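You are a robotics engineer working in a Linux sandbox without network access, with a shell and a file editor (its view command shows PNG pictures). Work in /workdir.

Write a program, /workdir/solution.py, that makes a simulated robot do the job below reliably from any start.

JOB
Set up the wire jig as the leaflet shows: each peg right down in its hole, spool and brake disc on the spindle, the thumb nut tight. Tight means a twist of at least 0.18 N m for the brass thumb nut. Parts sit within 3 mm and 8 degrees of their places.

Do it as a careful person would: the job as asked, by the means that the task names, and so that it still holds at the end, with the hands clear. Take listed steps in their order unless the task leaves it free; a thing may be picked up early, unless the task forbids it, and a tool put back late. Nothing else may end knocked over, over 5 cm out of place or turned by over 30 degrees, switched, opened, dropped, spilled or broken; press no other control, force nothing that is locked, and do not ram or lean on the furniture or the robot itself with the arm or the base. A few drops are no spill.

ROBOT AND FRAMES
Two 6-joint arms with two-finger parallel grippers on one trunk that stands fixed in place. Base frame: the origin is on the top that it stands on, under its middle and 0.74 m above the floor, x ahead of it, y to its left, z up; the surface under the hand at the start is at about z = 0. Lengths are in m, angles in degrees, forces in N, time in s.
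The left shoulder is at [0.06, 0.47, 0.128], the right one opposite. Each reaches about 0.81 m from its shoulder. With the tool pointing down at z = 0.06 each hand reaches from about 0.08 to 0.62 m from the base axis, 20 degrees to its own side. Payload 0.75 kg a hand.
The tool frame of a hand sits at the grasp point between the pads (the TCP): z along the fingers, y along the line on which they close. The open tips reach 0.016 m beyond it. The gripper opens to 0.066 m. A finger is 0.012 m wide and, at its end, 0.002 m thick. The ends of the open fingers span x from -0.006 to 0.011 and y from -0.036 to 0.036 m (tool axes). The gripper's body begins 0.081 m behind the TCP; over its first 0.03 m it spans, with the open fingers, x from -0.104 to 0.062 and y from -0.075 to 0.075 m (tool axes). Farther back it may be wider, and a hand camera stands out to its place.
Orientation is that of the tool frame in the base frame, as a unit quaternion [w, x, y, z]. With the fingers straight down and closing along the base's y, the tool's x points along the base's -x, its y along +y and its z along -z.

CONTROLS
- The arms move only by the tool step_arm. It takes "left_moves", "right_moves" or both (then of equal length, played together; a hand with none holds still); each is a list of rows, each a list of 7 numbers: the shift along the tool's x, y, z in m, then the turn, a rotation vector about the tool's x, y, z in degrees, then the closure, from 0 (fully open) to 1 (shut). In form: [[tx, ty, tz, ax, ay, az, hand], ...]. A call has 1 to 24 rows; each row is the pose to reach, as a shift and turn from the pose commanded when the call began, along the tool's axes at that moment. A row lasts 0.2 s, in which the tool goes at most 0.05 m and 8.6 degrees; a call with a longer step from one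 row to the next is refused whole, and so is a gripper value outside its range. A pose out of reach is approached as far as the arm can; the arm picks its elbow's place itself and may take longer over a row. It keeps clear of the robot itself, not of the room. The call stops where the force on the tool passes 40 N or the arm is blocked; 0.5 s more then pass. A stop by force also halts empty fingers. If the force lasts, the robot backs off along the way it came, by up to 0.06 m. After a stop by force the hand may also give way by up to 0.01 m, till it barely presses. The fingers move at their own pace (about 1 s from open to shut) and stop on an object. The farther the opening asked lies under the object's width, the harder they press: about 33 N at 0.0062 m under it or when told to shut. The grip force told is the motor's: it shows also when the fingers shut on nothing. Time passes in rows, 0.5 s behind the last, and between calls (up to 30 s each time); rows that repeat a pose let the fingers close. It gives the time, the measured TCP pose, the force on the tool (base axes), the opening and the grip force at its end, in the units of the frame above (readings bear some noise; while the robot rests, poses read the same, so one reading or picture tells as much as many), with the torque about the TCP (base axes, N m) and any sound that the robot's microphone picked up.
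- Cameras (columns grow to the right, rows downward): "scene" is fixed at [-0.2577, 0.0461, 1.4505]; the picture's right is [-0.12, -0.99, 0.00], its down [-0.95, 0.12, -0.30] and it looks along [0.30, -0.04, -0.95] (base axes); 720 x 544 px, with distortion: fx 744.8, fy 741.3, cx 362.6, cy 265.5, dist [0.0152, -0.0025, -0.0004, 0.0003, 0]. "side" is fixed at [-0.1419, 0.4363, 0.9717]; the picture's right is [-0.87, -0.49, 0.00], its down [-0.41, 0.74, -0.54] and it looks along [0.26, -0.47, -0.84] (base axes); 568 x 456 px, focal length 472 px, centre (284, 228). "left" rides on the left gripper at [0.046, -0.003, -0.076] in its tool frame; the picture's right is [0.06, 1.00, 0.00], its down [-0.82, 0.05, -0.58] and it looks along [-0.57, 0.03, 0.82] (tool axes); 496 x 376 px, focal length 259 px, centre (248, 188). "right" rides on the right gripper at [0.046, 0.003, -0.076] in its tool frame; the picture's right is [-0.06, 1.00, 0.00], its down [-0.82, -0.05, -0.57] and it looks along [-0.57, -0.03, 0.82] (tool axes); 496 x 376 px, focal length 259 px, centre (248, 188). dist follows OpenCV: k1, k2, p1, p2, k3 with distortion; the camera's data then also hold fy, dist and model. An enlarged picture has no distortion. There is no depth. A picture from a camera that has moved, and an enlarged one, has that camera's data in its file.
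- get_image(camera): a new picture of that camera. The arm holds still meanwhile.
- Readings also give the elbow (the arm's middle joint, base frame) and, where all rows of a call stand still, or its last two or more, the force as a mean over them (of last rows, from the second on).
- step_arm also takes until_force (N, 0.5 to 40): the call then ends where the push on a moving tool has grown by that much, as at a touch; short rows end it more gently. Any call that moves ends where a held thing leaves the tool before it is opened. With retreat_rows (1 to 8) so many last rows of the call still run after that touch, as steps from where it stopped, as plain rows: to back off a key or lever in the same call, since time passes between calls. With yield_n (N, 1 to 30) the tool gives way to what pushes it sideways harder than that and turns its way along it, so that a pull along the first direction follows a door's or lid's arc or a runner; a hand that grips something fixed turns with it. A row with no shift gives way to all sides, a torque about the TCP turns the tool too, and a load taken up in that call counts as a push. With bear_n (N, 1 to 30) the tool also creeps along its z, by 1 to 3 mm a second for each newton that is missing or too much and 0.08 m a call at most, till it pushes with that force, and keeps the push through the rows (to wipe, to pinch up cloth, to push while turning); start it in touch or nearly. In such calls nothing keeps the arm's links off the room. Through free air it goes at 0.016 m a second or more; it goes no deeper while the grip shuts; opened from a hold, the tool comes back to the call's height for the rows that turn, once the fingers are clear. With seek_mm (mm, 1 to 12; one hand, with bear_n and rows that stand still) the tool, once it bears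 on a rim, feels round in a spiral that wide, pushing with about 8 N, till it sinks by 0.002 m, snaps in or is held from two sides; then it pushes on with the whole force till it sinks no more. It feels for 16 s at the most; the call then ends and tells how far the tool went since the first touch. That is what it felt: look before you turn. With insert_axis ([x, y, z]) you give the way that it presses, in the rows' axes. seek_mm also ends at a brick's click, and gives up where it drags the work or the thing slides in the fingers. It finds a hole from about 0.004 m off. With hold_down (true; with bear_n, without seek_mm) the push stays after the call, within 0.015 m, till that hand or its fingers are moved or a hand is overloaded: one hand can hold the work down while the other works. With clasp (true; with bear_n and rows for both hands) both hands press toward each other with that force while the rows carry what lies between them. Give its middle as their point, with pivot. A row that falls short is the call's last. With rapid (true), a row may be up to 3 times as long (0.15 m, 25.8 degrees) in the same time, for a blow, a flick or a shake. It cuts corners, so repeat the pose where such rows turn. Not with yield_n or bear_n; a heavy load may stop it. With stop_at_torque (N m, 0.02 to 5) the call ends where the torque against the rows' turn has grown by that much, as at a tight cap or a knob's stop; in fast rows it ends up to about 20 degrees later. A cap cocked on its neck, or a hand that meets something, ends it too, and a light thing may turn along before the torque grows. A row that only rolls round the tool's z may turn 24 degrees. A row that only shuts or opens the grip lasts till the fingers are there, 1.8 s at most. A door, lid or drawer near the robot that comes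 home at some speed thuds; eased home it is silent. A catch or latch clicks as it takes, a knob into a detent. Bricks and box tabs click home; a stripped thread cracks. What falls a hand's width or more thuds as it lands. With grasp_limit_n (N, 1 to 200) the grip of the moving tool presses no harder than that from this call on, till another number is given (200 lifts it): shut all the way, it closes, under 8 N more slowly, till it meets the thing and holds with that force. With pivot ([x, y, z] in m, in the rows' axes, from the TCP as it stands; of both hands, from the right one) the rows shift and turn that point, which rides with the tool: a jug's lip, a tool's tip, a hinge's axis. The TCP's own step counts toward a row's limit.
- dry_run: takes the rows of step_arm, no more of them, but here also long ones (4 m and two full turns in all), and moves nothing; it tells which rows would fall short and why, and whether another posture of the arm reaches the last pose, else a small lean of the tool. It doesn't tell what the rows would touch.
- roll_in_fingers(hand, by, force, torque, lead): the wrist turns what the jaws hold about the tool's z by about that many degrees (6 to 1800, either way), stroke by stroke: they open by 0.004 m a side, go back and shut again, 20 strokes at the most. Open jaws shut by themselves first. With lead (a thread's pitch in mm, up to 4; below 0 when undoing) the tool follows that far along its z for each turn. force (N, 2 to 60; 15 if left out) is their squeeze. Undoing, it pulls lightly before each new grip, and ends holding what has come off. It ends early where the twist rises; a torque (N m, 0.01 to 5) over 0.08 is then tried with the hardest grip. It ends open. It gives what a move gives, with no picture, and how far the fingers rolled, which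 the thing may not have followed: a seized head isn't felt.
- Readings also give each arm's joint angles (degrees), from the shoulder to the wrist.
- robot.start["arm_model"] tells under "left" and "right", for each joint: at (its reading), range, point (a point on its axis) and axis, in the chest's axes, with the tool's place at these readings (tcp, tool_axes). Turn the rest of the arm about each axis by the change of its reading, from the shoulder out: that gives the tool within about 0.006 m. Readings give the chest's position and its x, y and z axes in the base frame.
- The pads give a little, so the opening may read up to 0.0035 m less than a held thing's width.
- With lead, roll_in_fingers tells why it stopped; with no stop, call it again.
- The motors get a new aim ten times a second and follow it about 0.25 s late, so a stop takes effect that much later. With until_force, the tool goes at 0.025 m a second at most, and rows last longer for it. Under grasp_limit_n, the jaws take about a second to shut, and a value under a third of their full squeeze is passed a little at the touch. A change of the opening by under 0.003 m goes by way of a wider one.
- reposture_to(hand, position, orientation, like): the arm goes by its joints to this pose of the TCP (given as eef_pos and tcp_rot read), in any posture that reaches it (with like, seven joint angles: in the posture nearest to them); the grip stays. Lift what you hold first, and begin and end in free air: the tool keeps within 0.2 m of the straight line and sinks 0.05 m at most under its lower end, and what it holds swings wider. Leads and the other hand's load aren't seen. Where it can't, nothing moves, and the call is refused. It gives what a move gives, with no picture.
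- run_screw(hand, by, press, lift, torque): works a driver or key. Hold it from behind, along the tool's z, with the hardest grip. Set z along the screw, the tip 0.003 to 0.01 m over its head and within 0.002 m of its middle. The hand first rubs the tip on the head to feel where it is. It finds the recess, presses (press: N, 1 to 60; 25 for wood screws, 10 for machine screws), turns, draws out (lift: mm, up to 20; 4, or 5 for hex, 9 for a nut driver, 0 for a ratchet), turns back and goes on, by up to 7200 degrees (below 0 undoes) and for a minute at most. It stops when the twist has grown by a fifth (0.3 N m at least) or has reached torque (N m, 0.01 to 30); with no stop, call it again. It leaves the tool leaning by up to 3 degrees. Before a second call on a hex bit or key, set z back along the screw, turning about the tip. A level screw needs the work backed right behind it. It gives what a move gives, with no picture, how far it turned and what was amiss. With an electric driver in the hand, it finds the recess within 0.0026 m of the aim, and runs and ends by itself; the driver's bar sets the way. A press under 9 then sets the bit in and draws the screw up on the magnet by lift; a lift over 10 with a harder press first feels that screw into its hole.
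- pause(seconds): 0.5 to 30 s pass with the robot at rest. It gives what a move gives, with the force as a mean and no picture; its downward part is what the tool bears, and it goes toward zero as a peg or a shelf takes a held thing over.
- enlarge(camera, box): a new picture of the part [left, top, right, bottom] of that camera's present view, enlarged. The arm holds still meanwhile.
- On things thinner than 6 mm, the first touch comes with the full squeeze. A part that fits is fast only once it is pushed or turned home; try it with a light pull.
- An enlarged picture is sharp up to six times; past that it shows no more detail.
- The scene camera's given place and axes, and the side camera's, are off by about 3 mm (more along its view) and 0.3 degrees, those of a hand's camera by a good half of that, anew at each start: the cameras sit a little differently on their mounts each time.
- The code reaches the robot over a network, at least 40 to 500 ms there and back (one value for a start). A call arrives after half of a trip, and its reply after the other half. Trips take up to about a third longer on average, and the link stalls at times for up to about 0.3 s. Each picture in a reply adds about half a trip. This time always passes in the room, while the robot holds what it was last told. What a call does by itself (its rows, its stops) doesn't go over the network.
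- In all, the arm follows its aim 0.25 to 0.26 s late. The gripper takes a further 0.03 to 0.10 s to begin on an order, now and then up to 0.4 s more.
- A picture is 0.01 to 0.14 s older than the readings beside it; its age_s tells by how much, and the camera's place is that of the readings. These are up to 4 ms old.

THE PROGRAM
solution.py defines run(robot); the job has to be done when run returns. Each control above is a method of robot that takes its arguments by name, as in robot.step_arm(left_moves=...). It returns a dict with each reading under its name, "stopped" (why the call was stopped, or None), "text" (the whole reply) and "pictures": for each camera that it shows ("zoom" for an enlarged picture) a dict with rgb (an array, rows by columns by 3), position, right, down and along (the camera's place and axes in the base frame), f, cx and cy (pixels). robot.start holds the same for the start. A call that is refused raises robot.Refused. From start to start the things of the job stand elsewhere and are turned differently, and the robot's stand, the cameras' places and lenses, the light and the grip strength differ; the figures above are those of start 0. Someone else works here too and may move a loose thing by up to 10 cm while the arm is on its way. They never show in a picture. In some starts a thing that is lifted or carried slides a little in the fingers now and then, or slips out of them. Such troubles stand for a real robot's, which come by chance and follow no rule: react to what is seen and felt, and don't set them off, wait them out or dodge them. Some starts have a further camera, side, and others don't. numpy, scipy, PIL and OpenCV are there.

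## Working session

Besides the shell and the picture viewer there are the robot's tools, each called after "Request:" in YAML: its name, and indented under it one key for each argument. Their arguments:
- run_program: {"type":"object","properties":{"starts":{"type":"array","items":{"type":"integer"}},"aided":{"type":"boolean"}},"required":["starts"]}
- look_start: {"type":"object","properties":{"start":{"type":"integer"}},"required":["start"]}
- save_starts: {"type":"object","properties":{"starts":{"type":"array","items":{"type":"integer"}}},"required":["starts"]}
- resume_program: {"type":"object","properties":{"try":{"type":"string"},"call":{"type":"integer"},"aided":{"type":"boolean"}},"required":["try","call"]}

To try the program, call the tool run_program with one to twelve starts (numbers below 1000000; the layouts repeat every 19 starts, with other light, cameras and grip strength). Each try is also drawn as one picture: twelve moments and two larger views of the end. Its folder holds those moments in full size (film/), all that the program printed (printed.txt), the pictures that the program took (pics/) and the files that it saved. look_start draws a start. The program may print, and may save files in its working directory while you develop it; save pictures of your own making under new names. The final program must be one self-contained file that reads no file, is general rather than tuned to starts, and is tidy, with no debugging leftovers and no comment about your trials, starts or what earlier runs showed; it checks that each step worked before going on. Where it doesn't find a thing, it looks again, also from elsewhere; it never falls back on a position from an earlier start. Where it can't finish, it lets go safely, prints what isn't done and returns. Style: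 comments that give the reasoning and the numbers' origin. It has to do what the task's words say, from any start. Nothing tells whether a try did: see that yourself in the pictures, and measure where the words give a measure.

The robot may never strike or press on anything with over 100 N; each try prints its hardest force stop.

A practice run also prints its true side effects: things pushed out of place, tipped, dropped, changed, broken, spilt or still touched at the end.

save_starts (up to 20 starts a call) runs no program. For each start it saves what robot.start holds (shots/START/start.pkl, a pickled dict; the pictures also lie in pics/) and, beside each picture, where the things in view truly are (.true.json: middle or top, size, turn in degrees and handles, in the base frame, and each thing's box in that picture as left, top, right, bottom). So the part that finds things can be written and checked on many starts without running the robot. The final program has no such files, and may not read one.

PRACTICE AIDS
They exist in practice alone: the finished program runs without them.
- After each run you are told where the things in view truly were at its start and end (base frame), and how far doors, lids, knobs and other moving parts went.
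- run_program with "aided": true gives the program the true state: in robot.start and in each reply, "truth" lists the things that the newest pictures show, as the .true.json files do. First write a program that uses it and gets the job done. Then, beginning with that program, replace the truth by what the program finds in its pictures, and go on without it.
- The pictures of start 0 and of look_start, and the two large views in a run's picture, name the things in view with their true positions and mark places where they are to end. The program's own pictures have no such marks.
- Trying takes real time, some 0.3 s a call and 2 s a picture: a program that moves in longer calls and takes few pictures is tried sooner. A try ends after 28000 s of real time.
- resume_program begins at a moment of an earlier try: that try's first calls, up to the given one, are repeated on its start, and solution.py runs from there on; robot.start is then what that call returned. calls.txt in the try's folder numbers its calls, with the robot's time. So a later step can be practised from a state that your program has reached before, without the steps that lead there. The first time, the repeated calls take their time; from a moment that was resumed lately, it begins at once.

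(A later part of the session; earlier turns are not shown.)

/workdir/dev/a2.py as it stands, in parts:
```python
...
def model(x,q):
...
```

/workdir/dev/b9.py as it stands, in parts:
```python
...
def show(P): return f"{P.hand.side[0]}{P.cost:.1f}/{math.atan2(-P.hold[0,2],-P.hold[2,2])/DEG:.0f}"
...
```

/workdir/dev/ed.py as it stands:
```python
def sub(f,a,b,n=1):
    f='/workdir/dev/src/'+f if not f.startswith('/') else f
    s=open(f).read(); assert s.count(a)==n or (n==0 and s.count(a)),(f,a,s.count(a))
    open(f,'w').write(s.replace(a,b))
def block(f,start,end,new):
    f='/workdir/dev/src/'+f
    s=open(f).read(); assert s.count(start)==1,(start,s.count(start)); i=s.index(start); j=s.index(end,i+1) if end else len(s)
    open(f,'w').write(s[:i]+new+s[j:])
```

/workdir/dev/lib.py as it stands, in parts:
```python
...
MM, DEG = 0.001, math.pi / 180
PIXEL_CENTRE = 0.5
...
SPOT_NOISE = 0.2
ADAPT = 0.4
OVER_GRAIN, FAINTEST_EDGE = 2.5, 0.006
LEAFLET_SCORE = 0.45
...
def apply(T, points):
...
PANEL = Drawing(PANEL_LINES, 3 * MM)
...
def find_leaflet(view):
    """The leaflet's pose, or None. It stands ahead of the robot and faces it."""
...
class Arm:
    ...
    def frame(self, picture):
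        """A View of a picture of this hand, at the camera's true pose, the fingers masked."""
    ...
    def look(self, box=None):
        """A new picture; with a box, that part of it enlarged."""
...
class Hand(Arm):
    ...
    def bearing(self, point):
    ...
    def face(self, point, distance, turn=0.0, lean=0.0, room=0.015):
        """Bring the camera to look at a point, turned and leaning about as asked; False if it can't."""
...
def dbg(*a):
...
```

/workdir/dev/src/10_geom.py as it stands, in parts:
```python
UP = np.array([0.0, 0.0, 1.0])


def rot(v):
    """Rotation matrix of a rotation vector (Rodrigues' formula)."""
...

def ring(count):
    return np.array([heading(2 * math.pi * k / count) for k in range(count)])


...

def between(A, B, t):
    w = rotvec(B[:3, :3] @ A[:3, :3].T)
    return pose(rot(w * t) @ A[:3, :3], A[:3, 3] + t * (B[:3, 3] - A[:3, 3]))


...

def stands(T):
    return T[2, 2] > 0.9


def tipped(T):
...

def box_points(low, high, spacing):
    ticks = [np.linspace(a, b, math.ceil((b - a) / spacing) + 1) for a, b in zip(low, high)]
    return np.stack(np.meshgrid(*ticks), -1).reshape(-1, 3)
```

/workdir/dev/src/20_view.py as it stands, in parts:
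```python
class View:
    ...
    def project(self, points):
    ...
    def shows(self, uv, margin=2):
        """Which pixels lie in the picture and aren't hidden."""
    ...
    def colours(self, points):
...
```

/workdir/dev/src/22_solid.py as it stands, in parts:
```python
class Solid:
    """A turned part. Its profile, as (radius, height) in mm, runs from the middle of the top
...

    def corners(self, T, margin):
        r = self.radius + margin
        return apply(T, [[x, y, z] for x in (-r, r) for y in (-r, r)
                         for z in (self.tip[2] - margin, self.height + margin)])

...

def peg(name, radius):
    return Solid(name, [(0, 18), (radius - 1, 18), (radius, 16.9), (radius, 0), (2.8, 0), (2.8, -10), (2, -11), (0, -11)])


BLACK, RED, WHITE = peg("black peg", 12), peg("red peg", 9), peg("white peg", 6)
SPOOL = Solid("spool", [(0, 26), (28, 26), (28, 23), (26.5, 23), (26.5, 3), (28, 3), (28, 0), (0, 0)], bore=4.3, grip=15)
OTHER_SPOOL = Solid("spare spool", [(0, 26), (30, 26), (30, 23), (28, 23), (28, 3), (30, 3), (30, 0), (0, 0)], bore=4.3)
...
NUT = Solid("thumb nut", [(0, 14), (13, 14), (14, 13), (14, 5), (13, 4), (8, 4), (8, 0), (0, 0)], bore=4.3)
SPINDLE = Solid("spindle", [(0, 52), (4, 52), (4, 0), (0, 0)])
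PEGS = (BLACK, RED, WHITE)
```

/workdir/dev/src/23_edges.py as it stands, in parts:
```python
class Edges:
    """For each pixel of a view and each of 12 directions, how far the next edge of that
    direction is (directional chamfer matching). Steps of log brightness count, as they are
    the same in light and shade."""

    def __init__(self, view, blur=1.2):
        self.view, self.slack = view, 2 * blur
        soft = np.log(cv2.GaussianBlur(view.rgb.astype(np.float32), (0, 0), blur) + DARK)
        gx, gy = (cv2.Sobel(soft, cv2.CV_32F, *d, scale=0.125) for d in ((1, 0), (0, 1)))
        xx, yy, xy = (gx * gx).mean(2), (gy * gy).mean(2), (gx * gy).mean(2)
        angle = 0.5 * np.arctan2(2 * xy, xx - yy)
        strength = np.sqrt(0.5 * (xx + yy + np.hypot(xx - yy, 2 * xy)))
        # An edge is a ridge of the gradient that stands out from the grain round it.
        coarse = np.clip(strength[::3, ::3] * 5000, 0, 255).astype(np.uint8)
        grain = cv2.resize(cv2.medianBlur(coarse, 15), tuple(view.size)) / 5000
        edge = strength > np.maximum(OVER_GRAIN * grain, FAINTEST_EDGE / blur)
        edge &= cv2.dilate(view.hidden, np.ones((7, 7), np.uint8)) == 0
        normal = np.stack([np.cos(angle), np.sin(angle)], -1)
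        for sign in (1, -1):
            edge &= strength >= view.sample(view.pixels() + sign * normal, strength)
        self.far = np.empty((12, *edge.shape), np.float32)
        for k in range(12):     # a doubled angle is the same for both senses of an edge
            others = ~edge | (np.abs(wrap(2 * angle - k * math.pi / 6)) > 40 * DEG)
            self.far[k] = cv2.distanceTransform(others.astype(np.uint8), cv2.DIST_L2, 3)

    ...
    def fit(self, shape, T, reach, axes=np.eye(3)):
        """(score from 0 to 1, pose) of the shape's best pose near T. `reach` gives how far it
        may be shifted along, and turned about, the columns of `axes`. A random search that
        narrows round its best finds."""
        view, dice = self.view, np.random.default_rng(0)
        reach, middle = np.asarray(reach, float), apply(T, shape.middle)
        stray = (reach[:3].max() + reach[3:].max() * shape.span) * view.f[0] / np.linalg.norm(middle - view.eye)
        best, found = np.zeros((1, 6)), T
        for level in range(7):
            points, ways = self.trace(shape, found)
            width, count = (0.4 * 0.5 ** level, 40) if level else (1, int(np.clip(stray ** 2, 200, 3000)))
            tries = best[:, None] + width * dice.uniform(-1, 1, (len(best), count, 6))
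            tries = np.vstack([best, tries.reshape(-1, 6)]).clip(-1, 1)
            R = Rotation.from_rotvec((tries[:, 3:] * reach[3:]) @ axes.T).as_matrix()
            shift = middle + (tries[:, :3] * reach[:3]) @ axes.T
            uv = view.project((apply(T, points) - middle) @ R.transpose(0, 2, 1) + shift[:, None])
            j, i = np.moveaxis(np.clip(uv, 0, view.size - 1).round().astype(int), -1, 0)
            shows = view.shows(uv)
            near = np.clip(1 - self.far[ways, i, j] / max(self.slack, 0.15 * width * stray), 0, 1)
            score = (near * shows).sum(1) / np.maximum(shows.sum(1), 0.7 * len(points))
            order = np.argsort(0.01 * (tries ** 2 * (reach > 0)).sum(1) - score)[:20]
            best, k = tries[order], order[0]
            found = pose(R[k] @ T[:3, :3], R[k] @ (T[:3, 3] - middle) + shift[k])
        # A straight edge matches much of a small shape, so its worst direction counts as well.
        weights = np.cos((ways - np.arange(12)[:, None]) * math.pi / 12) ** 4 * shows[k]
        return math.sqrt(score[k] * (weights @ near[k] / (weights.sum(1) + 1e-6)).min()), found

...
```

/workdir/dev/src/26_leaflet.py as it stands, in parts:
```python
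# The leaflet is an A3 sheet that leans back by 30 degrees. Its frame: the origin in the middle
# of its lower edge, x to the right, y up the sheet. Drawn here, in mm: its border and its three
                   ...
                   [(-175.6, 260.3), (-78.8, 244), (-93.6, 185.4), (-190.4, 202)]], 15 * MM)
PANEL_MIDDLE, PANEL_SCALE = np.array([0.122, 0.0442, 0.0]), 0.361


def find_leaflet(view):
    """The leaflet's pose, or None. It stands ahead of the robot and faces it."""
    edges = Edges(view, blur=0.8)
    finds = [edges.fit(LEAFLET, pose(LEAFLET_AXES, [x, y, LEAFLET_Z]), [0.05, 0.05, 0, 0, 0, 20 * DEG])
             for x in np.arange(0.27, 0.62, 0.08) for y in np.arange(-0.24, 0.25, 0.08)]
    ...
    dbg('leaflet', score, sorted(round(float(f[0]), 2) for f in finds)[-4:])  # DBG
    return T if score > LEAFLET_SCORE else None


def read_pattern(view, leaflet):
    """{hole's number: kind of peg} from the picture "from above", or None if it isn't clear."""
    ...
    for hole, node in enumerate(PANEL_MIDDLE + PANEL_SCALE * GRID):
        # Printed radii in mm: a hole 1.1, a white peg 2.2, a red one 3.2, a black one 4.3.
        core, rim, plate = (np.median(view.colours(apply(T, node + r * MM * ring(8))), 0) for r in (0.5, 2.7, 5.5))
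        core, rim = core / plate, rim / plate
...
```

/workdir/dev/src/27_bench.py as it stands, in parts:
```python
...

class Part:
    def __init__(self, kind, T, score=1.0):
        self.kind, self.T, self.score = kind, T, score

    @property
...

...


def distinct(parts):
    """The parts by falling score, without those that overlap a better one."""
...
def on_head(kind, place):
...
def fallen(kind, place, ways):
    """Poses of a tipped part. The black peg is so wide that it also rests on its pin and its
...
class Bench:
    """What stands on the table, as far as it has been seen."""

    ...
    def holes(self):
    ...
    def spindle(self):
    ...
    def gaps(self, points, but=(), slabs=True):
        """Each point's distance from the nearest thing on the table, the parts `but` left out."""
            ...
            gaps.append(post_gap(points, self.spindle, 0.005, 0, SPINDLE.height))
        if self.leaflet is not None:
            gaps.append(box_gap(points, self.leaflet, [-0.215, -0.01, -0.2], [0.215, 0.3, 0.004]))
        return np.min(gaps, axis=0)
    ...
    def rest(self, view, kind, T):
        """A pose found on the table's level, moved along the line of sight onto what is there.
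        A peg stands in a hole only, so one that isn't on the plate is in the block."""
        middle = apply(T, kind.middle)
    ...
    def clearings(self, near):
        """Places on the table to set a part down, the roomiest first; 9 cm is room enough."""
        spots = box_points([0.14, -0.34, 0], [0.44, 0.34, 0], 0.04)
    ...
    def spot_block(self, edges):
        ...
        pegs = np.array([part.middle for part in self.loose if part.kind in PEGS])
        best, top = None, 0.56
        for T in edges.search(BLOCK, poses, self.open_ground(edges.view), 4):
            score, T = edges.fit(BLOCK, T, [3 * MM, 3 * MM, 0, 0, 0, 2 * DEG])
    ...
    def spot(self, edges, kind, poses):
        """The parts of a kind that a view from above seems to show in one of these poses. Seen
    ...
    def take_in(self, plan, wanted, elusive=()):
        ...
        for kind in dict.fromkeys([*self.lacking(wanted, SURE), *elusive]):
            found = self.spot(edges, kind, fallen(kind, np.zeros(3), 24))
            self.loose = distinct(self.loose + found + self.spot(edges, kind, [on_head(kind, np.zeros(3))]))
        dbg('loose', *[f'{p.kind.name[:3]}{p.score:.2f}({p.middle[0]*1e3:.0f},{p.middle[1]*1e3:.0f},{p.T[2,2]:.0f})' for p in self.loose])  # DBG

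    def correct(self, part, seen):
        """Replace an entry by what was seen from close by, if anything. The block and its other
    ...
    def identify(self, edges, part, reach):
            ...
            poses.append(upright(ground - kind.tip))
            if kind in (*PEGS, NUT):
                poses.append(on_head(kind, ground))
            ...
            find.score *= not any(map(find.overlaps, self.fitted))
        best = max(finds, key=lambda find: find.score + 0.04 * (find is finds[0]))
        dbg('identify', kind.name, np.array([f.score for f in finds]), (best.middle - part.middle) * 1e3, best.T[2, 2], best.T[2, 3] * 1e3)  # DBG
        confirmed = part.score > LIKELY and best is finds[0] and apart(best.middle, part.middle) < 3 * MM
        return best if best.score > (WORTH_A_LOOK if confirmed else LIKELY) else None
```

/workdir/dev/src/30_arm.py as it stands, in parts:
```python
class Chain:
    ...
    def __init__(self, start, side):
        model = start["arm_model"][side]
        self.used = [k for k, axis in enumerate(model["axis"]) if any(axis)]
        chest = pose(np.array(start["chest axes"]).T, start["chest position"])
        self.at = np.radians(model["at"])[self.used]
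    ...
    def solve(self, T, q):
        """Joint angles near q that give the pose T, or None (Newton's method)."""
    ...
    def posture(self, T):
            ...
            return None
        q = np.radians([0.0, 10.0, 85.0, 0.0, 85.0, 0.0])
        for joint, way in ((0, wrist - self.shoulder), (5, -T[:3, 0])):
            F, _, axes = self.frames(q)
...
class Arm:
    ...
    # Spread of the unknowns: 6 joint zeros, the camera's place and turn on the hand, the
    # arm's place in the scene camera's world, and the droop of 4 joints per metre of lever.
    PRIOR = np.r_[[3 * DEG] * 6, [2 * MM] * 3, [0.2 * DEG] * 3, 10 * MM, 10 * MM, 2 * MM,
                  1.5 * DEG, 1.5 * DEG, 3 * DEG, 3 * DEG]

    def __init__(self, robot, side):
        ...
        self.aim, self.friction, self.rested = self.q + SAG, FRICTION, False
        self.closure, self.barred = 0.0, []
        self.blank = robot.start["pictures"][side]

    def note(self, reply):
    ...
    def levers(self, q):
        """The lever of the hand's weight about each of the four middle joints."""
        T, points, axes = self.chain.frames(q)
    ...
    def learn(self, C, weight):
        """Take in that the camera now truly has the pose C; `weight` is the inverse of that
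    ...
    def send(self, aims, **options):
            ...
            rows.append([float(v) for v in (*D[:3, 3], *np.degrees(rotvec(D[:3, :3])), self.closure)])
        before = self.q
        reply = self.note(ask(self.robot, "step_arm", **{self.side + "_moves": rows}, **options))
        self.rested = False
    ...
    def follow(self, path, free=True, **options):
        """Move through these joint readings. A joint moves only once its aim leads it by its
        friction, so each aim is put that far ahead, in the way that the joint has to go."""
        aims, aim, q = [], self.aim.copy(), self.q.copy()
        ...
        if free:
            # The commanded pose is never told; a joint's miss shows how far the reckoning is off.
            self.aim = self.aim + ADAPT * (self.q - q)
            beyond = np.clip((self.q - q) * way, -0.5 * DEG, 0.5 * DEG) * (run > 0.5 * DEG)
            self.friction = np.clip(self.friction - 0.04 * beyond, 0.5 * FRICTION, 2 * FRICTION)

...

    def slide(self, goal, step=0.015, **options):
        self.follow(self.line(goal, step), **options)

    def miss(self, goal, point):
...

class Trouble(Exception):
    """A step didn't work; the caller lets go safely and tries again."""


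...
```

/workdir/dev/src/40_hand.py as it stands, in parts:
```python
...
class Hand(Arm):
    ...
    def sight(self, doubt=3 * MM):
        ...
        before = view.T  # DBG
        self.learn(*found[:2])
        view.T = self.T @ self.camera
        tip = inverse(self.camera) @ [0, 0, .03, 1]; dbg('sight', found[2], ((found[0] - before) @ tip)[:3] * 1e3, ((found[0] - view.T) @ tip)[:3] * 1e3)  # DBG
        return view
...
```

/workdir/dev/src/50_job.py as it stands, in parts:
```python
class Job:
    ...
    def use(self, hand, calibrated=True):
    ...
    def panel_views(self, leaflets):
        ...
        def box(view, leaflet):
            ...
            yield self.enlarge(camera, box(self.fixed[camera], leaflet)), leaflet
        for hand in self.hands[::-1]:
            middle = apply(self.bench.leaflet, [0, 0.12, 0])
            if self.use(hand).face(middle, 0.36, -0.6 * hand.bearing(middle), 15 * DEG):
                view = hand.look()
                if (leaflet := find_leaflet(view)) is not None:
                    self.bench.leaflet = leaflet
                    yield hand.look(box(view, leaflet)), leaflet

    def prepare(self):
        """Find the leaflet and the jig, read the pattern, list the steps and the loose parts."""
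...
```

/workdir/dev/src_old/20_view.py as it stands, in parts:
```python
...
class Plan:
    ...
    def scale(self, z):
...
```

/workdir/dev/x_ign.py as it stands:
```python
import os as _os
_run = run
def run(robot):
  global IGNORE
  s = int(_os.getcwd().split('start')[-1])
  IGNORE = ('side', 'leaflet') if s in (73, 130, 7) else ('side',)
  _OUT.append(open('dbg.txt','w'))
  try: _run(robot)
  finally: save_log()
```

View /tmp/m.png

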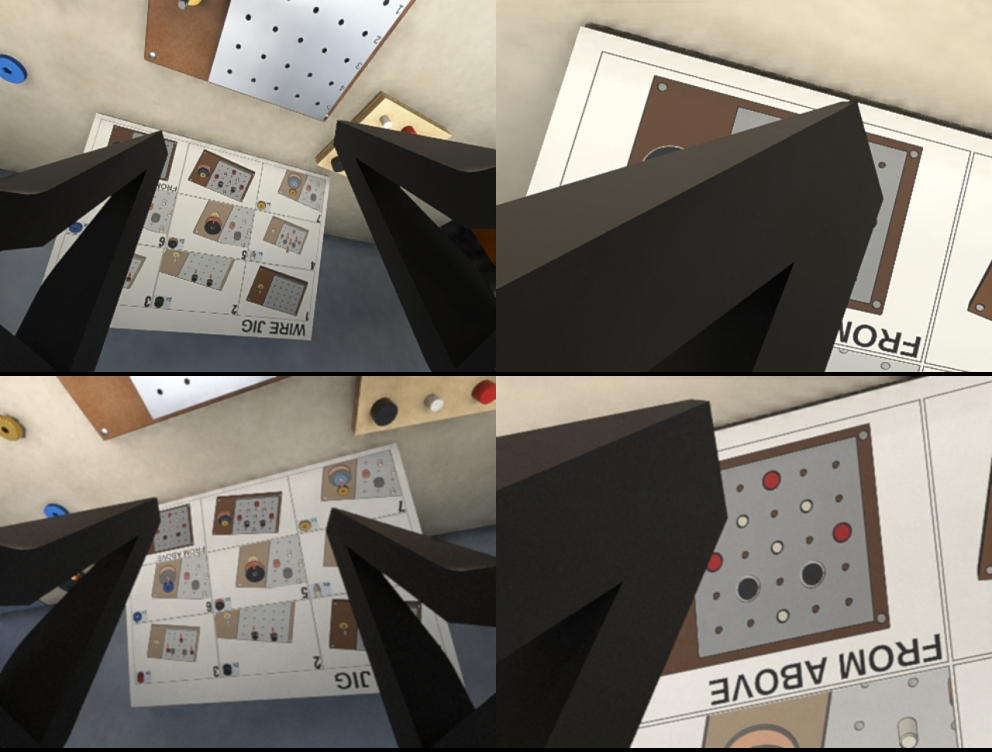

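```bash
cd /workdir/dev; python3 - <<'E'
from ed import *
block('50_job.py','''        for hand in self.hands[::-1]:
            middle''','''    def prepare''','''        for hand in self.hands[::-1]:
            middle = apply(self.bench.leaflet, [0, 0.12, 0])
            turn = -0.6 * hand.bearing(middle)      # more nearly square to the sheet than the arm is
            if self.use(hand).face(middle, 0.36, turn, 15 * DEG) and (leaflet := find_leaflet(hand.look())) is not None:
                self.bench.leaflet = leaflet
                hand.face(apply(leaflet, PANEL.middle), 0.3, turn, 15 * DEG)    # the fingers hide the picture's sides
                yield hand.look(box(hand.frame(hand.blank), leaflet)), leaflet

''')
sub('22_solid.py','PEGS = (BLACK, RED, WHITE)\n','PEGS = (BLACK, RED, WHITE)\nONE_WAY_UP = (*PEGS, NUT)      # spool and disc are alike at both ends\n')
sub('27_bench.py','''            found = self.spot(edges, kind, fallen(kind, np.zeros(3), 24))
            self.loose = distinct(self.loose + found + self.spot(edges, kind, [on_head(kind, np.zeros(3))]))
''','''            found = self.spot(edges, kind, fallen(kind, np.zeros(3), 24))
            if kind in ONE_WAY_UP:
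                found += self.spot(edges, kind, [on_head(kind, np.zeros(3))])
            self.loose = distinct(self.loose + found)
''')
sub('27_bench.py','if kind in (*PEGS, NUT):','if kind in ONE_WAY_UP:')
E
./build.sh x_ign.py; python3 -c "import lib"; cat src/20_view.py src/25_jig.py; cat x_drop.py
```

```text
class View:
    """A picture with its camera. T is the camera's pose: right, down, along, place."""

    def __init__(self, picture):
        self.rgb = np.asarray(picture["rgb"])
        self.f = np.array([picture["f"], picture.get("fy", picture["f"])], float)
        self.c = np.array([picture["cx"], picture["cy"]], float) - PIXEL_CENTRE
        self.radial = np.asarray(picture.get("dist", [0, 0]), float)[:2]
        axes = np.array([picture["right"], picture["down"], picture["along"]]).T
        self.T = pose(Rotation.from_matrix(axes).as_matrix(), picture["position"])
        self.size = np.array(self.rgb.shape[1::-1])
        self.hidden = np.zeros(self.rgb.shape[:2], np.uint8)

    @property
    def eye(self):
        return self.T[:3, 3]

    def pixels(self):
        return np.stack(np.meshgrid(*map(np.arange, self.size)), -1)

    def project(self, points):
        X = (np.asarray(points) - self.eye) @ self.T[:3, :3]
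        n = X[..., :2] / np.maximum(X[..., 2:], 1e-4)
        if self.radial.any():
            r2 = np.minimum((n ** 2).sum(-1, keepdims=True), 1.0)
            n = n * (1 + self.radial[0] * r2 + self.radial[1] * r2 ** 2)
        return n * self.f + self.c

    def on_level(self, uv, z):
        """Where the rays of these pixels meet the height z (pictures without distortion)."""
        n = (np.asarray(uv, float) - self.c) / self.f
        d = np.concatenate([n, np.ones_like(n[..., :1])], -1) @ self.T[:3, :3].T
        return self.eye + d * (z - self.eye[2]) / np.minimum(d[..., 2:], -1e-3)

    def shows(self, uv, margin=2):
        """Which pixels lie in the picture and aren't hidden."""
        inside = ((uv >= margin) & (uv <= self.size - 1 - margin)).all(-1)
        ij = np.clip(uv, 0, self.size - 1).round().astype(int)
        return inside & (self.hidden[ij[..., 1], ij[..., 0]] == 0)

    def hide(self, points):
        """Mark what lies behind the convex body of these points."""
        points = points[(points - self.eye) @ self.T[:3, 2] > 0.02]
        if len(points):
            cv2.fillConvexPoly(self.hidden, cv2.convexHull(self.project(points).astype(np.int32)), 1)

    def sample(self, uv, image=None):
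        uv = np.asarray(uv, np.float32)
        grid = uv if uv.ndim == 3 else uv.reshape(1, -1, 2)
        out = cv2.remap(self.rgb if image is None else image, grid, None, cv2.INTER_LINEAR,
                        borderMode=cv2.BORDER_REPLICATE)
        return out.reshape(uv.shape[:-1] + out.shape[2:]).astype(np.float32)

    def colours(self, points):
        return self.sample(self.project(points)) + 1

    def box_round(self, points):
        """The box, of the picture's own shape, that holds these points."""
        uv = self.project(points).reshape(-1, 2)
        lo, hi = uv.min(0), uv.max(0)
        half = self.size / 2 * np.clip(((hi - lo) / self.size).max(), 1 / 6, 1)
        mid = np.clip((lo + hi) / 2, half, self.size - half)
        return [float(v) for v in (*(mid - half), *(mid + half))]


def from_above(views, low, high, step):
    """Views of one fixed camera, joined and redrawn as if it looked straight down. A level
    circle is then a circle of one size wherever it lies; a pixel is `step` wide on the table."""
    eye = views[0].eye
    w, h = (round((high[k] - low[k]) / step) for k in (0, 1))
    plan = View(dict(rgb=np.zeros((h, w, 3), np.float32), f=eye[2] / step, position=eye,
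                     cx=(eye[0] - low[0]) / step, cy=(high[1] - eye[1]) / step,
                     right=[1, 0, 0], down=[0, -1, 0], along=[0, 0, -1]))
    table, seen = plan.on_level(plan.pixels(), 0.0), np.zeros((h, w), bool)
    for view in views:
        uv = view.project(table)
        part, rgb = view.shows(uv), view.sample(uv)
        both = part & seen
        if both.sum() > 500:    # each picture has an exposure of its own
            rgb *= np.median((plan.rgb[both] + 1) / (rgb[both] + 1), axis=0)
        plan.rgb[part] = rgb[part]
        seen |= part
    plan.hidden[~seen] = 1
    return plan
GRID = np.array([[i * PITCH, j * PITCH, 0.0] for j in range(-2, 3) for i in range(-2, 3)])


def dark_spots(rgb, size):
    """Middles of the roundish spots, up to `size` pixels wide, that are much darker than
    what lies round them."""
    grey = cv2.GaussianBlur(np.asarray(rgb, np.float32).mean(2), (0, 0), 0.7)
    n = 2 * int(size) + 1
    ground = cv2.morphologyEx(grey, cv2.MORPH_CLOSE, cv2.getStructuringElement(cv2.MORPH_ELLIPSE, (n, n)))
    dark = ((grey < 0.65 * ground) & (ground > 35)).astype(np.uint8)
    _, labels, stats, middles = cv2.connectedComponentsWithStats(dark)
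    spots = []
    for k, (x, y, w, h, area) in enumerate(stats):
        if k and area >= 6 and x > 0 and y > 0 and x + w < grey.shape[1] and y + h < grey.shape[0]:
            spread = np.linalg.eigvalsh(np.cov(np.nonzero(labels[y:y + h, x:x + w] == k), bias=True)) + 1 / 12
            full = 4 * math.pi * math.sqrt(spread[0] * spread[1])    # an ellipse's area
            if area > 0.93 * full and spread[0] > 0.1 * spread[1]:
                spots.append([*middles[k], 4 * math.sqrt(spread[1])])
    return np.array(spots).reshape(-1, 3)


def match(points, marks, tolerance):
    """Index pairs of the points that have a mark within the tolerance, and of those marks."""
    if not len(points) or not len(marks):
        return np.zeros(0, int), np.zeros(0, int)
    d = np.linalg.norm(points[:, None, :2] - marks[None, :, :2], axis=2)
    near = np.nonzero(d.min(1) < tolerance)[0]
    return near, d.argmin(1)[near]


def fit_lattice(marks, pitch, nodes, tolerance):
    """The level pose that lays most of the nodes on marks, and how many those are."""
    best, count = None, 0
    for middle in marks:
        d = marks - middle
        for step in d[np.abs(np.hypot(d[:, 0], d[:, 1]) - pitch) < tolerance]:
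            R = rot([0, 0, math.atan2(step[1], step[0])])
            for node in nodes:
                T = pose(R, middle - R @ node)
                n = len(match(apply(T, nodes), marks, 2 * tolerance)[0])
                if n > count:
                    best, count = T, n
        if count == len(nodes):
            break
    for _ in range(2 if best is not None else 0):
        i, j = match(apply(best, nodes), marks, 2 * tolerance)
        best, count = level_fit(nodes[i], marks[j]), len(i)
    return best, count


def find_jig(plan):
    """The plate's pose (x towards the spindle, origin in its middle hole), or None."""
    size = 2 * HOLE_R * plan.f[0] / (plan.eye[2] - PLATE_Z)
    spots = dark_spots(plan.rgb, 1.2 * size)
    spots = spots[np.abs(spots[:, 2] / size - 1) < 0.4]
    marks = plan.on_level(spots[:, :2], PLATE_Z)
    # Only spots with two neighbours a pitch away can be holes.
    d = np.linalg.norm(marks[:, None] - marks[None], axis=2)
    T, count = fit_lattice(marks[(np.abs(d - PITCH) < 1.5 * MM).sum(1) >= 2], PITCH, GRID, 1.5 * MM)
    if count < 21:      # with fewer, a whole row might be missing
        return None
    # The brown board shows beside the plate on the spindle's side only.
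    board = [[x, y, BOARD_Z - PLATE_Z] for x in (0.115, 0.135, 0.15) for y in (-0.06, -0.045, 0.045, 0.06)]

    def brownness(T):
        rgb = plan.colours(apply(T, board))
        return np.median(rgb[:, 0] / rgb[:, 2])

    *_, second, best = sorted((T @ spin(k * math.pi / 2) for k in range(4)), key=brownness)
    dbg('jig', count, brownness(best), brownness(second), best[:3, 3] * 1e3, math.atan2(best[1, 0], best[0, 0]) / DEG)  # DBG
    return best if brownness(best) > 1.15 * brownness(second) else None


def camera_from_holes(view, holes, doubt):
    """The camera's true pose from the plate's holes, with its weight (inverse covariance), or
    None. view.T is the guess; where it puts the holes may be wrong by `doubt`."""
    spots = dark_spots(view.rgb, 0.06 * view.f[0])
    spots = spots[view.shows(spots[:, :2])]
    marks = view.on_level(spots[:, :2], PLATE_Z)
    width = spots[:, 2] / view.f[0] * ((marks - view.eye) @ view.T[:3, 2])
    sized = (width > HOLE_R) & (width < 3.2 * HOLE_R)
    spots, marks, guess = spots[sized, :2], marks[sized], view.T
    loose = np.r_[[doubt] * 3, [doubt / 0.25] * 3]

    def place(x):
        view.T = pose(rot(x[3:]) @ guess[:3, :3], guess[:3, 3] + x[:3])

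    def misfit(x, i, j):
        place(x)
        return np.r_[(view.project(holes[j]) - spots[i]).ravel() / SPOT_NOISE, x / loose]

    shifts = [np.zeros(3)]
    if doubt > PITCH / 4 and len(marks):    # any hole near the most central spot may be its own
        mark = marks[np.linalg.norm(marks - np.median(marks, 0), axis=1).argmin()]
        shifts = [hole - mark for hole in holes if apart(hole, mark) < 2 * doubt]
    best, top = None, 0
    for shift in shifts:
        x, fit = np.r_[shift, 0, 0, 0], None
        for tolerance in (min(PITCH / 4, 2 * doubt), 3 * MM, MM):
            place(x)
            i, j = match(view.on_level(spots, PLATE_Z), holes, tolerance)
            if len(i) < 3:
                fit = None
                break
            fit = least_squares(misfit, x, args=(i, j), loss="soft_l1", f_scale=2, x_scale=loose)
            x = fit.x
        if fit is not None:
            place(x)
            # Holes that should show and don't speak against a fit that is off by a row.
            score = len(i) - 0.5 * (view.shows(view.project(holes), 8).sum() - len(i)) * (len(shifts) > 1)
            if score > top:
                J = fit.jac[:-6]
                best, top = (view.T, J.T @ J, len(i)), score
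    view.T = guess
    if best is None or (len(shifts) > 1 and top < 8):
        return None
    # However sharp the picture, the readings beside it have their rounding and noise.
    C, H, count = best
    noise = np.diag(np.r_[[0.15 * MM] * 3, [0.05 * DEG] * 3] ** -2)
    return C, H - H @ np.linalg.solve(H + noise, H), count
_run = run
def run(robot):
  _OUT.append(open('dbg.txt','w'))
  dice=np.random.default_rng(int(abs(robot.start['left_eef_pos'][0])*1e4)+SEED)
  chosen=set(dice.choice(9,2,replace=False).tolist())|{int(dice.integers(9,12))}
  dbg('drops',sorted(chosen)); old=Hand.follow
  def follow(h,path,free=True,**o):
    n=len(h.bench.fitted)
    if h.held is not None and n in chosen and TAG[0]=='thread' and len(path)>3:
        chosen.discard(n); k=int(dice.integers(1,len(path)-1)); old(h,path[:k],free)
        h.closure=max(0,1-(h.width+.008)/FULL_OPENING); old(h,path[k:k+3],free); h.grip(0)
        dbg('DROP',h.held.kind.name,h.T[:3,3]*1e3); raise Trouble('dropped (test)')
    old(h,path,free,**o)
  Hand.follow=follow
  try: _run(robot)
  finally: save_log()
SEED=0
```

```bash
cd /workdir/dev; cp -r src src_before_tidy; cat > src/00_head.py <<'E'
"""Set up the wire jig as its leaflet shows: the pegs, then spool, brake disc and thumb nut.

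The scene camera, enlarged, gives the jig, the leaflet's pattern and a first list of the loose
parts. The arms' readings are off by millimetres and degrees, so each hand's camera learns its
arm's errors from the plate's grid of holes, and goes on learning at each later look. A part is
seen from close by, grasped, seen in the fingers, dabbed down till it sinks, let go and seen in
its seat. A step that fails is begun anew from what the cameras then show.

Lengths are in m and angles in radians; a pose is a 4 x 4 matrix in the base frame. The sizes of
the jig, its parts, the leaflet and the robot's trunk are measured in the cameras' pictures. Those
of the gripper, and the limits of a call, are from the robot's data.
"""
import math
from collections import namedtuple
from contextlib import contextmanager

import cv2
import numpy as np
from scipy.optimize import least_squares
from scipy.spatial.transform import Rotation

MM, DEG = 0.001, math.pi / 180
UP = np.array([0.0, 0.0, 1.0])


class Trouble(Exception):
    """A step didn't work; the caller lets go safely and tries again."""


@contextmanager
def reported():
    """Trouble ends the block and is printed, and the work goes on after it. An error in the
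    reckoning, as from a picture with nothing in it, must not leave a part in the air either."""
    try:
        yield
    except Exception as trouble:
        print(f"Trouble: {trouble}.")
        dbg("TROUBLE", str(trouble), '' if isinstance(trouble, Trouble) else 'ERROR ' + __import__('traceback').format_exc())  # DBG


def ask(robot, control, **arguments):
    """Call one of the robot's controls; a refusal is trouble like any other."""
    try:
        return getattr(robot, control)(**arguments)
    except robot.Refused as refusal:
        raise Trouble(f"{control} was refused: {refusal}") from None
E
python3 - <<'E'
from ed import *
def head(f,title,text=''):
    p='/workdir/dev/src/'+f; s=open(p).read()
    open(p,'w').write('# '+'='*8+' '+title+'\n\n'+text+s)
sub('10_geom.py','UP = np.array([0.0, 0.0, 1.0])\n\n\n','')
head('10_geom.py','Geometry')
sub('10_geom.py','''def ring(count):
''','''def ring(count):
    """That many points on the level unit circle."""
''')
sub('10_geom.py','''def between(A, B, t):
''','''def between(A, B, t):
    """The pose at the fraction t of the straight way from A to B."""
''')
sub('10_geom.py','''def stands(T):
''','''def stands(T):
    """Whether a part is the right way up; one that is upside down neither stands nor is tipped."""
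''')
sub('10_geom.py','''def box_points(low, high, spacing):
''','''def box_points(low, high, spacing):
    """A grid that fills a box out to its corners, no coarser than `spacing`."""
''')

head('20_view.py','Pictures')
sub('20_view.py','''        self.c = np.array([picture["cx"], picture["cy"]], float) - PIXEL_CENTRE
''','''        self.c = np.array([picture["cx"], picture["cy"]], float) - 0.5    # they count from a pixel's corner
''')
sub('20_view.py','''    def colours(self, points):
''','''    def colours(self, points):
        """The colours at these points, plus 1 so that they can be divided by."""
''')
sub('20_view.py','''        """The box, of the picture's own shape, that holds these points."""''','''        """The box, of the picture's own shape, that holds these points. An enlargement is
        sharp up to six times, so it is a sixth of the picture at least."""''')

head('22_solid.py','Shapes, and finding them by their edges')
sub('22_solid.py','''    def corners(self, T, margin):
''','''    def corners(self, T, margin):
        """The corners of a box round the part."""
''')
sub('22_solid.py','''def peg(name, radius):
    return Solid(name, [(0, 18), (radius - 1, 18), (radius, 16.9), (radius, 0), (2.8, 0), (2.8, -10), (2, -11), (0, -11)])
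''','''def peg(name, radius):
    """A head 18 mm high on a chamfered pin 11 mm long."""
    return Solid(name, [(0, 18), (radius - 1, 18), (radius, 16.9), (radius, 0),
                        (2.8, 0), (2.8, -10), (2, -11), (0, -11)])
''')
block('22_solid.py','SPOOL = Solid("spool"','SPINDLE =','''SPOOL = Solid("spool", [(0, 26), (28, 26), (28, 23), (26.5, 23), (26.5, 3), (28, 3), (28, 0), (0, 0)], 4.3, grip=15)
# The spare spools on the table are 4 mm wider than the jig's; they are listed so as to be left alone.
OTHER_SPOOL = Solid("spare spool", [(0, 26), (30, 26), (30, 23), (28, 23), (28, 3), (30, 3), (30, 0), (0, 0)], 4.3)
DISC = Solid("brake disc", [(0, 10), (17, 10), (18, 8.9), (18, 0), (0, 0)], 5.4, grip=7.5)
NUT = Solid("thumb nut", [(0, 14), (13, 14), (14, 13), (14, 5), (13, 4), (8, 4), (8, 0), (0, 0)], 4.3)
''')
sub('22_solid.py','''ONE_WAY_UP = (*PEGS, NUT)      # spool and disc are alike at both ends
''','''ONE_WAY_UP = (*PEGS, NUT)      # spool and disc are alike at both ends

# Scores of a fit. A part scores 0.5 to 0.9, less in deep shade; clutter reaches about 0.4.
WORTH_A_LOOK, LIKELY, SURE = 0.36, 0.45, 0.55
''')
sub('23_edges.py','''    the same in light and shade."""

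''','''    the same in light and shade."""

    DARK = 12.0             # grey levels added before the logarithm, or grain in black would be edges
    OVER_GRAIN = 2.5        # few pixels of mere grain reach so many times its median gradient
    FAINTEST = 0.006        # a white peg differs from the white plate by little more, per pixel

''')
sub('23_edges.py','blur) + DARK)','blur) + self.DARK)')
sub('23_edges.py','np.maximum(OVER_GRAIN * grain, FAINTEST_EDGE / blur)','np.maximum(self.OVER_GRAIN * grain, self.FAINTEST / blur)')
sub('23_edges.py','''        # An edge is a ridge of the gradient that stands out from the grain round it.
''','''        # An edge is a ridge of the gradient that stands out from the grain round it. The median
        # filter takes only bytes, hence the scale.
''')
sub('23_edges.py','''        for level in range(7):
''','''        for level in range(7):      # the last level has 1/160 of the reach: under a tenth of a mm
''')
sub('23_edges.py','''            score = (near * shows).sum(1) / np.maximum(shows.sum(1), 0.7 * len(points))
''','''            score = (near * shows).sum(1) / np.maximum(shows.sum(1), 0.7 * len(points))    # 30 % may be hidden
''')
sub('23_edges.py','''            order = np.argsort(0.01 * (tries ** 2 * (reach > 0)).sum(1) - score)[:20]
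''','''            order = np.argsort(0.01 * (tries ** 2 * (reach > 0)).sum(1) - score)[:20]      # a tie goes to the guess
''')

head('25_jig.py','The jig','''# A plate with 5 x 5 holes and a spindle stand on a board. The jig's frame lies in the middle hole,
# on the plate's top, with x towards the spindle.
BOARD_Z, PLATE_Z = 0.013, 0.026
PITCH, HOLE_R = 0.032, 0.0032
SPINDLE_X, COLLAR_Z = 0.128, 0.018
# The spindle is M8. The nut slides down it freely, and takes the thread 7 mm above the disc.
THREAD_RUN, THREAD_PITCH = 0.007, 0.00125
''')
sub('25_jig.py','''    what lies round them."""''','''    what lies round them, and their widths. A hole has under 65 % of the plate's brightness."""''')
sub('25_jig.py','''    """The plate's pose (x towards the spindle, origin in its middle hole), or None."""''','''    """The jig's pose from a view from above, or None."""''')
sub('25_jig.py','''    loose = np.r_[[doubt] * 3, [doubt / 0.25] * 3]
''','''    loose = np.r_[[doubt] * 3, [doubt / 0.25] * 3]      # the plate is about 0.25 m from the camera
''')
sub('25_jig.py','''        return np.r_[(view.project(holes[j]) - spots[i]).ravel() / SPOT_NOISE, x / loose]
''','''        return np.r_[(view.project(holes[j]) - spots[i]).ravel() / 0.2, x / loose]    # a middle is good to 0.2 pixel
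''')
sub('25_jig.py','(view.T, J.T @ J, len(i)), score','(view.T, J.T @ J), score')
sub('25_jig.py','''    # However sharp the picture, the readings beside it have their rounding and noise.
    C, H, count = best
''','''    # However sharp the picture, the readings beside it are rounded to 0.1 mm and 0.1 degree.
    C, H = best
''')
sub('25_jig.py','np.linalg.solve(H + noise, H), count','np.linalg.solve(H + noise, H)')
sub('40_hand.py','self.learn(*found[:2])','self.learn(*found)')
sub('40_hand.py',"dbg('sight', found[2], ","dbg('sight', ")

head('26_leaflet.py','The leaflet')
sub('26_leaflet.py','''PANEL_MIDDLE, PANEL_SCALE = np.array([0.122, 0.0442, 0.0]), 0.361
''','''PANEL_MIDDLE, PANEL_SCALE = np.array([0.122, 0.0442, 0.0]), 0.361      # its middle hole, and its scale
''')
sub('26_leaflet.py','score > LEAFLET_SCORE','score > LIKELY')
sub('26_leaflet.py','''    """The leaflet's pose, or None. It stands ahead of the robot and faces it."""''','''    """The leaflet's pose, or None. It stands ahead of the robot and faces it, so the table's far
    half is searched, in overlapping squares of 10 cm."""''')
sub('26_leaflet.py','''        # Printed radii in mm: a hole 1.1, a white peg 2.2, a red one 3.2, a black one 4.3.
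''','''        # Printed radii in mm: a hole 1.1, a white peg 2.2, a red one 3.2, a black one 4.3. Colours
        # are taken as fractions of the grey plate's beside them, which cancels light and colour cast.
''')

head('27_bench.py','What stands on the table','''# The pegs come in a square block with 3 x 3 holes.
BLOCK_Z, BLOCK_HALF = 0.021, 0.075
''')
sub('27_bench.py','''class Part:
''','''class Part:
    """A Solid at a pose, with the score of the fit that found it."""

''')
sub('27_bench.py','''        best, top = None, 0.56
''','''        best, top = None, 0.56      # the jig's plate alone matches up to 0.52
''')
sub('27_bench.py','''        """A pose found on the table's level, moved along the line of sight onto what is there.
        A peg stands in a hole only, so one that isn't on the plate is in the block."""''','''        """A pose found on the table's level, moved along the line of sight onto what is there.
        The block may not be known yet, so a standing peg is taken to be in it at least."""''')
sub('27_bench.py','''        if self.leaflet is not None:
            gaps.append(''','''        if self.leaflet is not None:    # the sheet, and its prop behind it
            gaps.append(''')
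sub('27_bench.py','''        """Places on the table to set a part down, the roomiest first; 9 cm is room enough."""''','''        """Places between the arms to set a part down, the roomiest and nearest first; 9 cm is
        room enough for the gripper."""''')
sub('27_bench.py','''        best = max(finds, key=lambda find: find.score + 0.04 * (find is finds[0]))
''','''        best = max(finds, key=lambda find: find.score + 0.04 * (find is finds[0]))      # a tie goes to the listed pose
''')

block('30_arm.py','''

class Trouble(Exception)''',None,'')
head('30_arm.py','The arms','''WRIST_TO_TCP = 0.20                     # from the arm's model, as is the wrist's reach from the shoulder
NEAR_REACH, FAR_REACH = 0.14, 0.592
LIMIT_MARGIN = 6 * DEG                  # the true angles may be that far from the readings
FULL_OPENING = 0.066
ROW_SHIFT, ROW_TURN, MOST_ROWS = 0.045, 7.8 * DEG, 24       # a row may go 0.05 m and 8.6 degrees
# A joint comes to rest short of its aim by its friction, and below it by the arm's weight. These
# are first values; the friction is corrected from each free move.
FRICTION = np.radians([0.27, 0.53, 0.47, 0.19, 0.16, 0.28])
SAG = np.radians([0.0, -0.7, 0.0, 0.0, -0.1, 0.0])
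STILL = 0.06 * DEG                      # a smaller change is lost in the readings' rounding
# Corners of an open finger in the tool's frame, from its inner face on, to mask it in pictures.
FINGER_OUTLINE = np.array([[-3, -0.5, 17], [8, -0.5, 17], [8, 3, 17], [-22, 2, -50],
                           [28, 2, -50], [28, 20, -50], [28, 60, -50], [-22, 60, -50]]) * MM


''')
sub('30_arm.py','''        before = self.q
''','''        before = self.q  # DBG
''')
sub('30_arm.py','''        self.used = [k for k, axis in enumerate(model["axis"]) if any(axis)]
''','''        self.used = [k for k, axis in enumerate(model["axis"]) if any(axis)]    # six of the seven listed
''')
sub('30_arm.py','''        q = np.radians([0.0, 10.0, 85.0, 0.0, 85.0, 0.0])
''','''        q = np.radians([0.0, 10.0, 85.0, 0.0, 85.0, 0.0])       # fingers down, at middling reach
''')
sub('30_arm.py','''    # arm's place in the scene camera's world, and the droop of 4 joints per metre of lever.
''','''    # arm's place in the scene camera's world, and the droop of 4 joints per metre of lever.
    # They follow the errors that the robot's data tell of, for the hand and for the cameras.
''')
sub('30_arm.py','''        self.closure, self.barred = 0.0, []
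        self.blank = robot.start["pictures"][side]
''','''        self.closure, self.barred = 0.0, []             # barred: postures that the arm failed to get to
        self.blank = robot.start["pictures"][side]      # for the camera's data, where no new picture is needed
''')
sub('30_arm.py','''        """The lever of the hand's weight about each of the four middle joints."""''','''        """The lever of the hand's weight, which lies 12 cm behind the TCP, about each of the four
        middle joints."""''')
sub('30_arm.py','''            # The commanded pose is never told; a joint's miss shows how far the reckoning is off.
            self.aim = self.aim + ADAPT * (self.q - q)
''','''            # The commanded pose is never told; a joint's miss shows how far the reckoning is off.
            # Over half of a miss is chance, so only 0.4 of it is taken over.
            self.aim = self.aim + 0.4 * (self.q - q)
''')
sub('30_arm.py','''        friction, so each aim is put that far ahead, in the way that the joint has to go."""''','''        friction, so each aim is put that far ahead, in the way that the joint has to go. A move
        that isn't `free` may touch something, so nothing is learnt from where it ends."""''')
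sub('30_arm.py','''    def slide(self, goal, step=0.015, **options):
''','''    def slide(self, goal, step=0.015, **options):
        """Move straight to a true pose; 15 mm a row is 7.5 cm a second."""
''')
E
```

```text
(no output)
```

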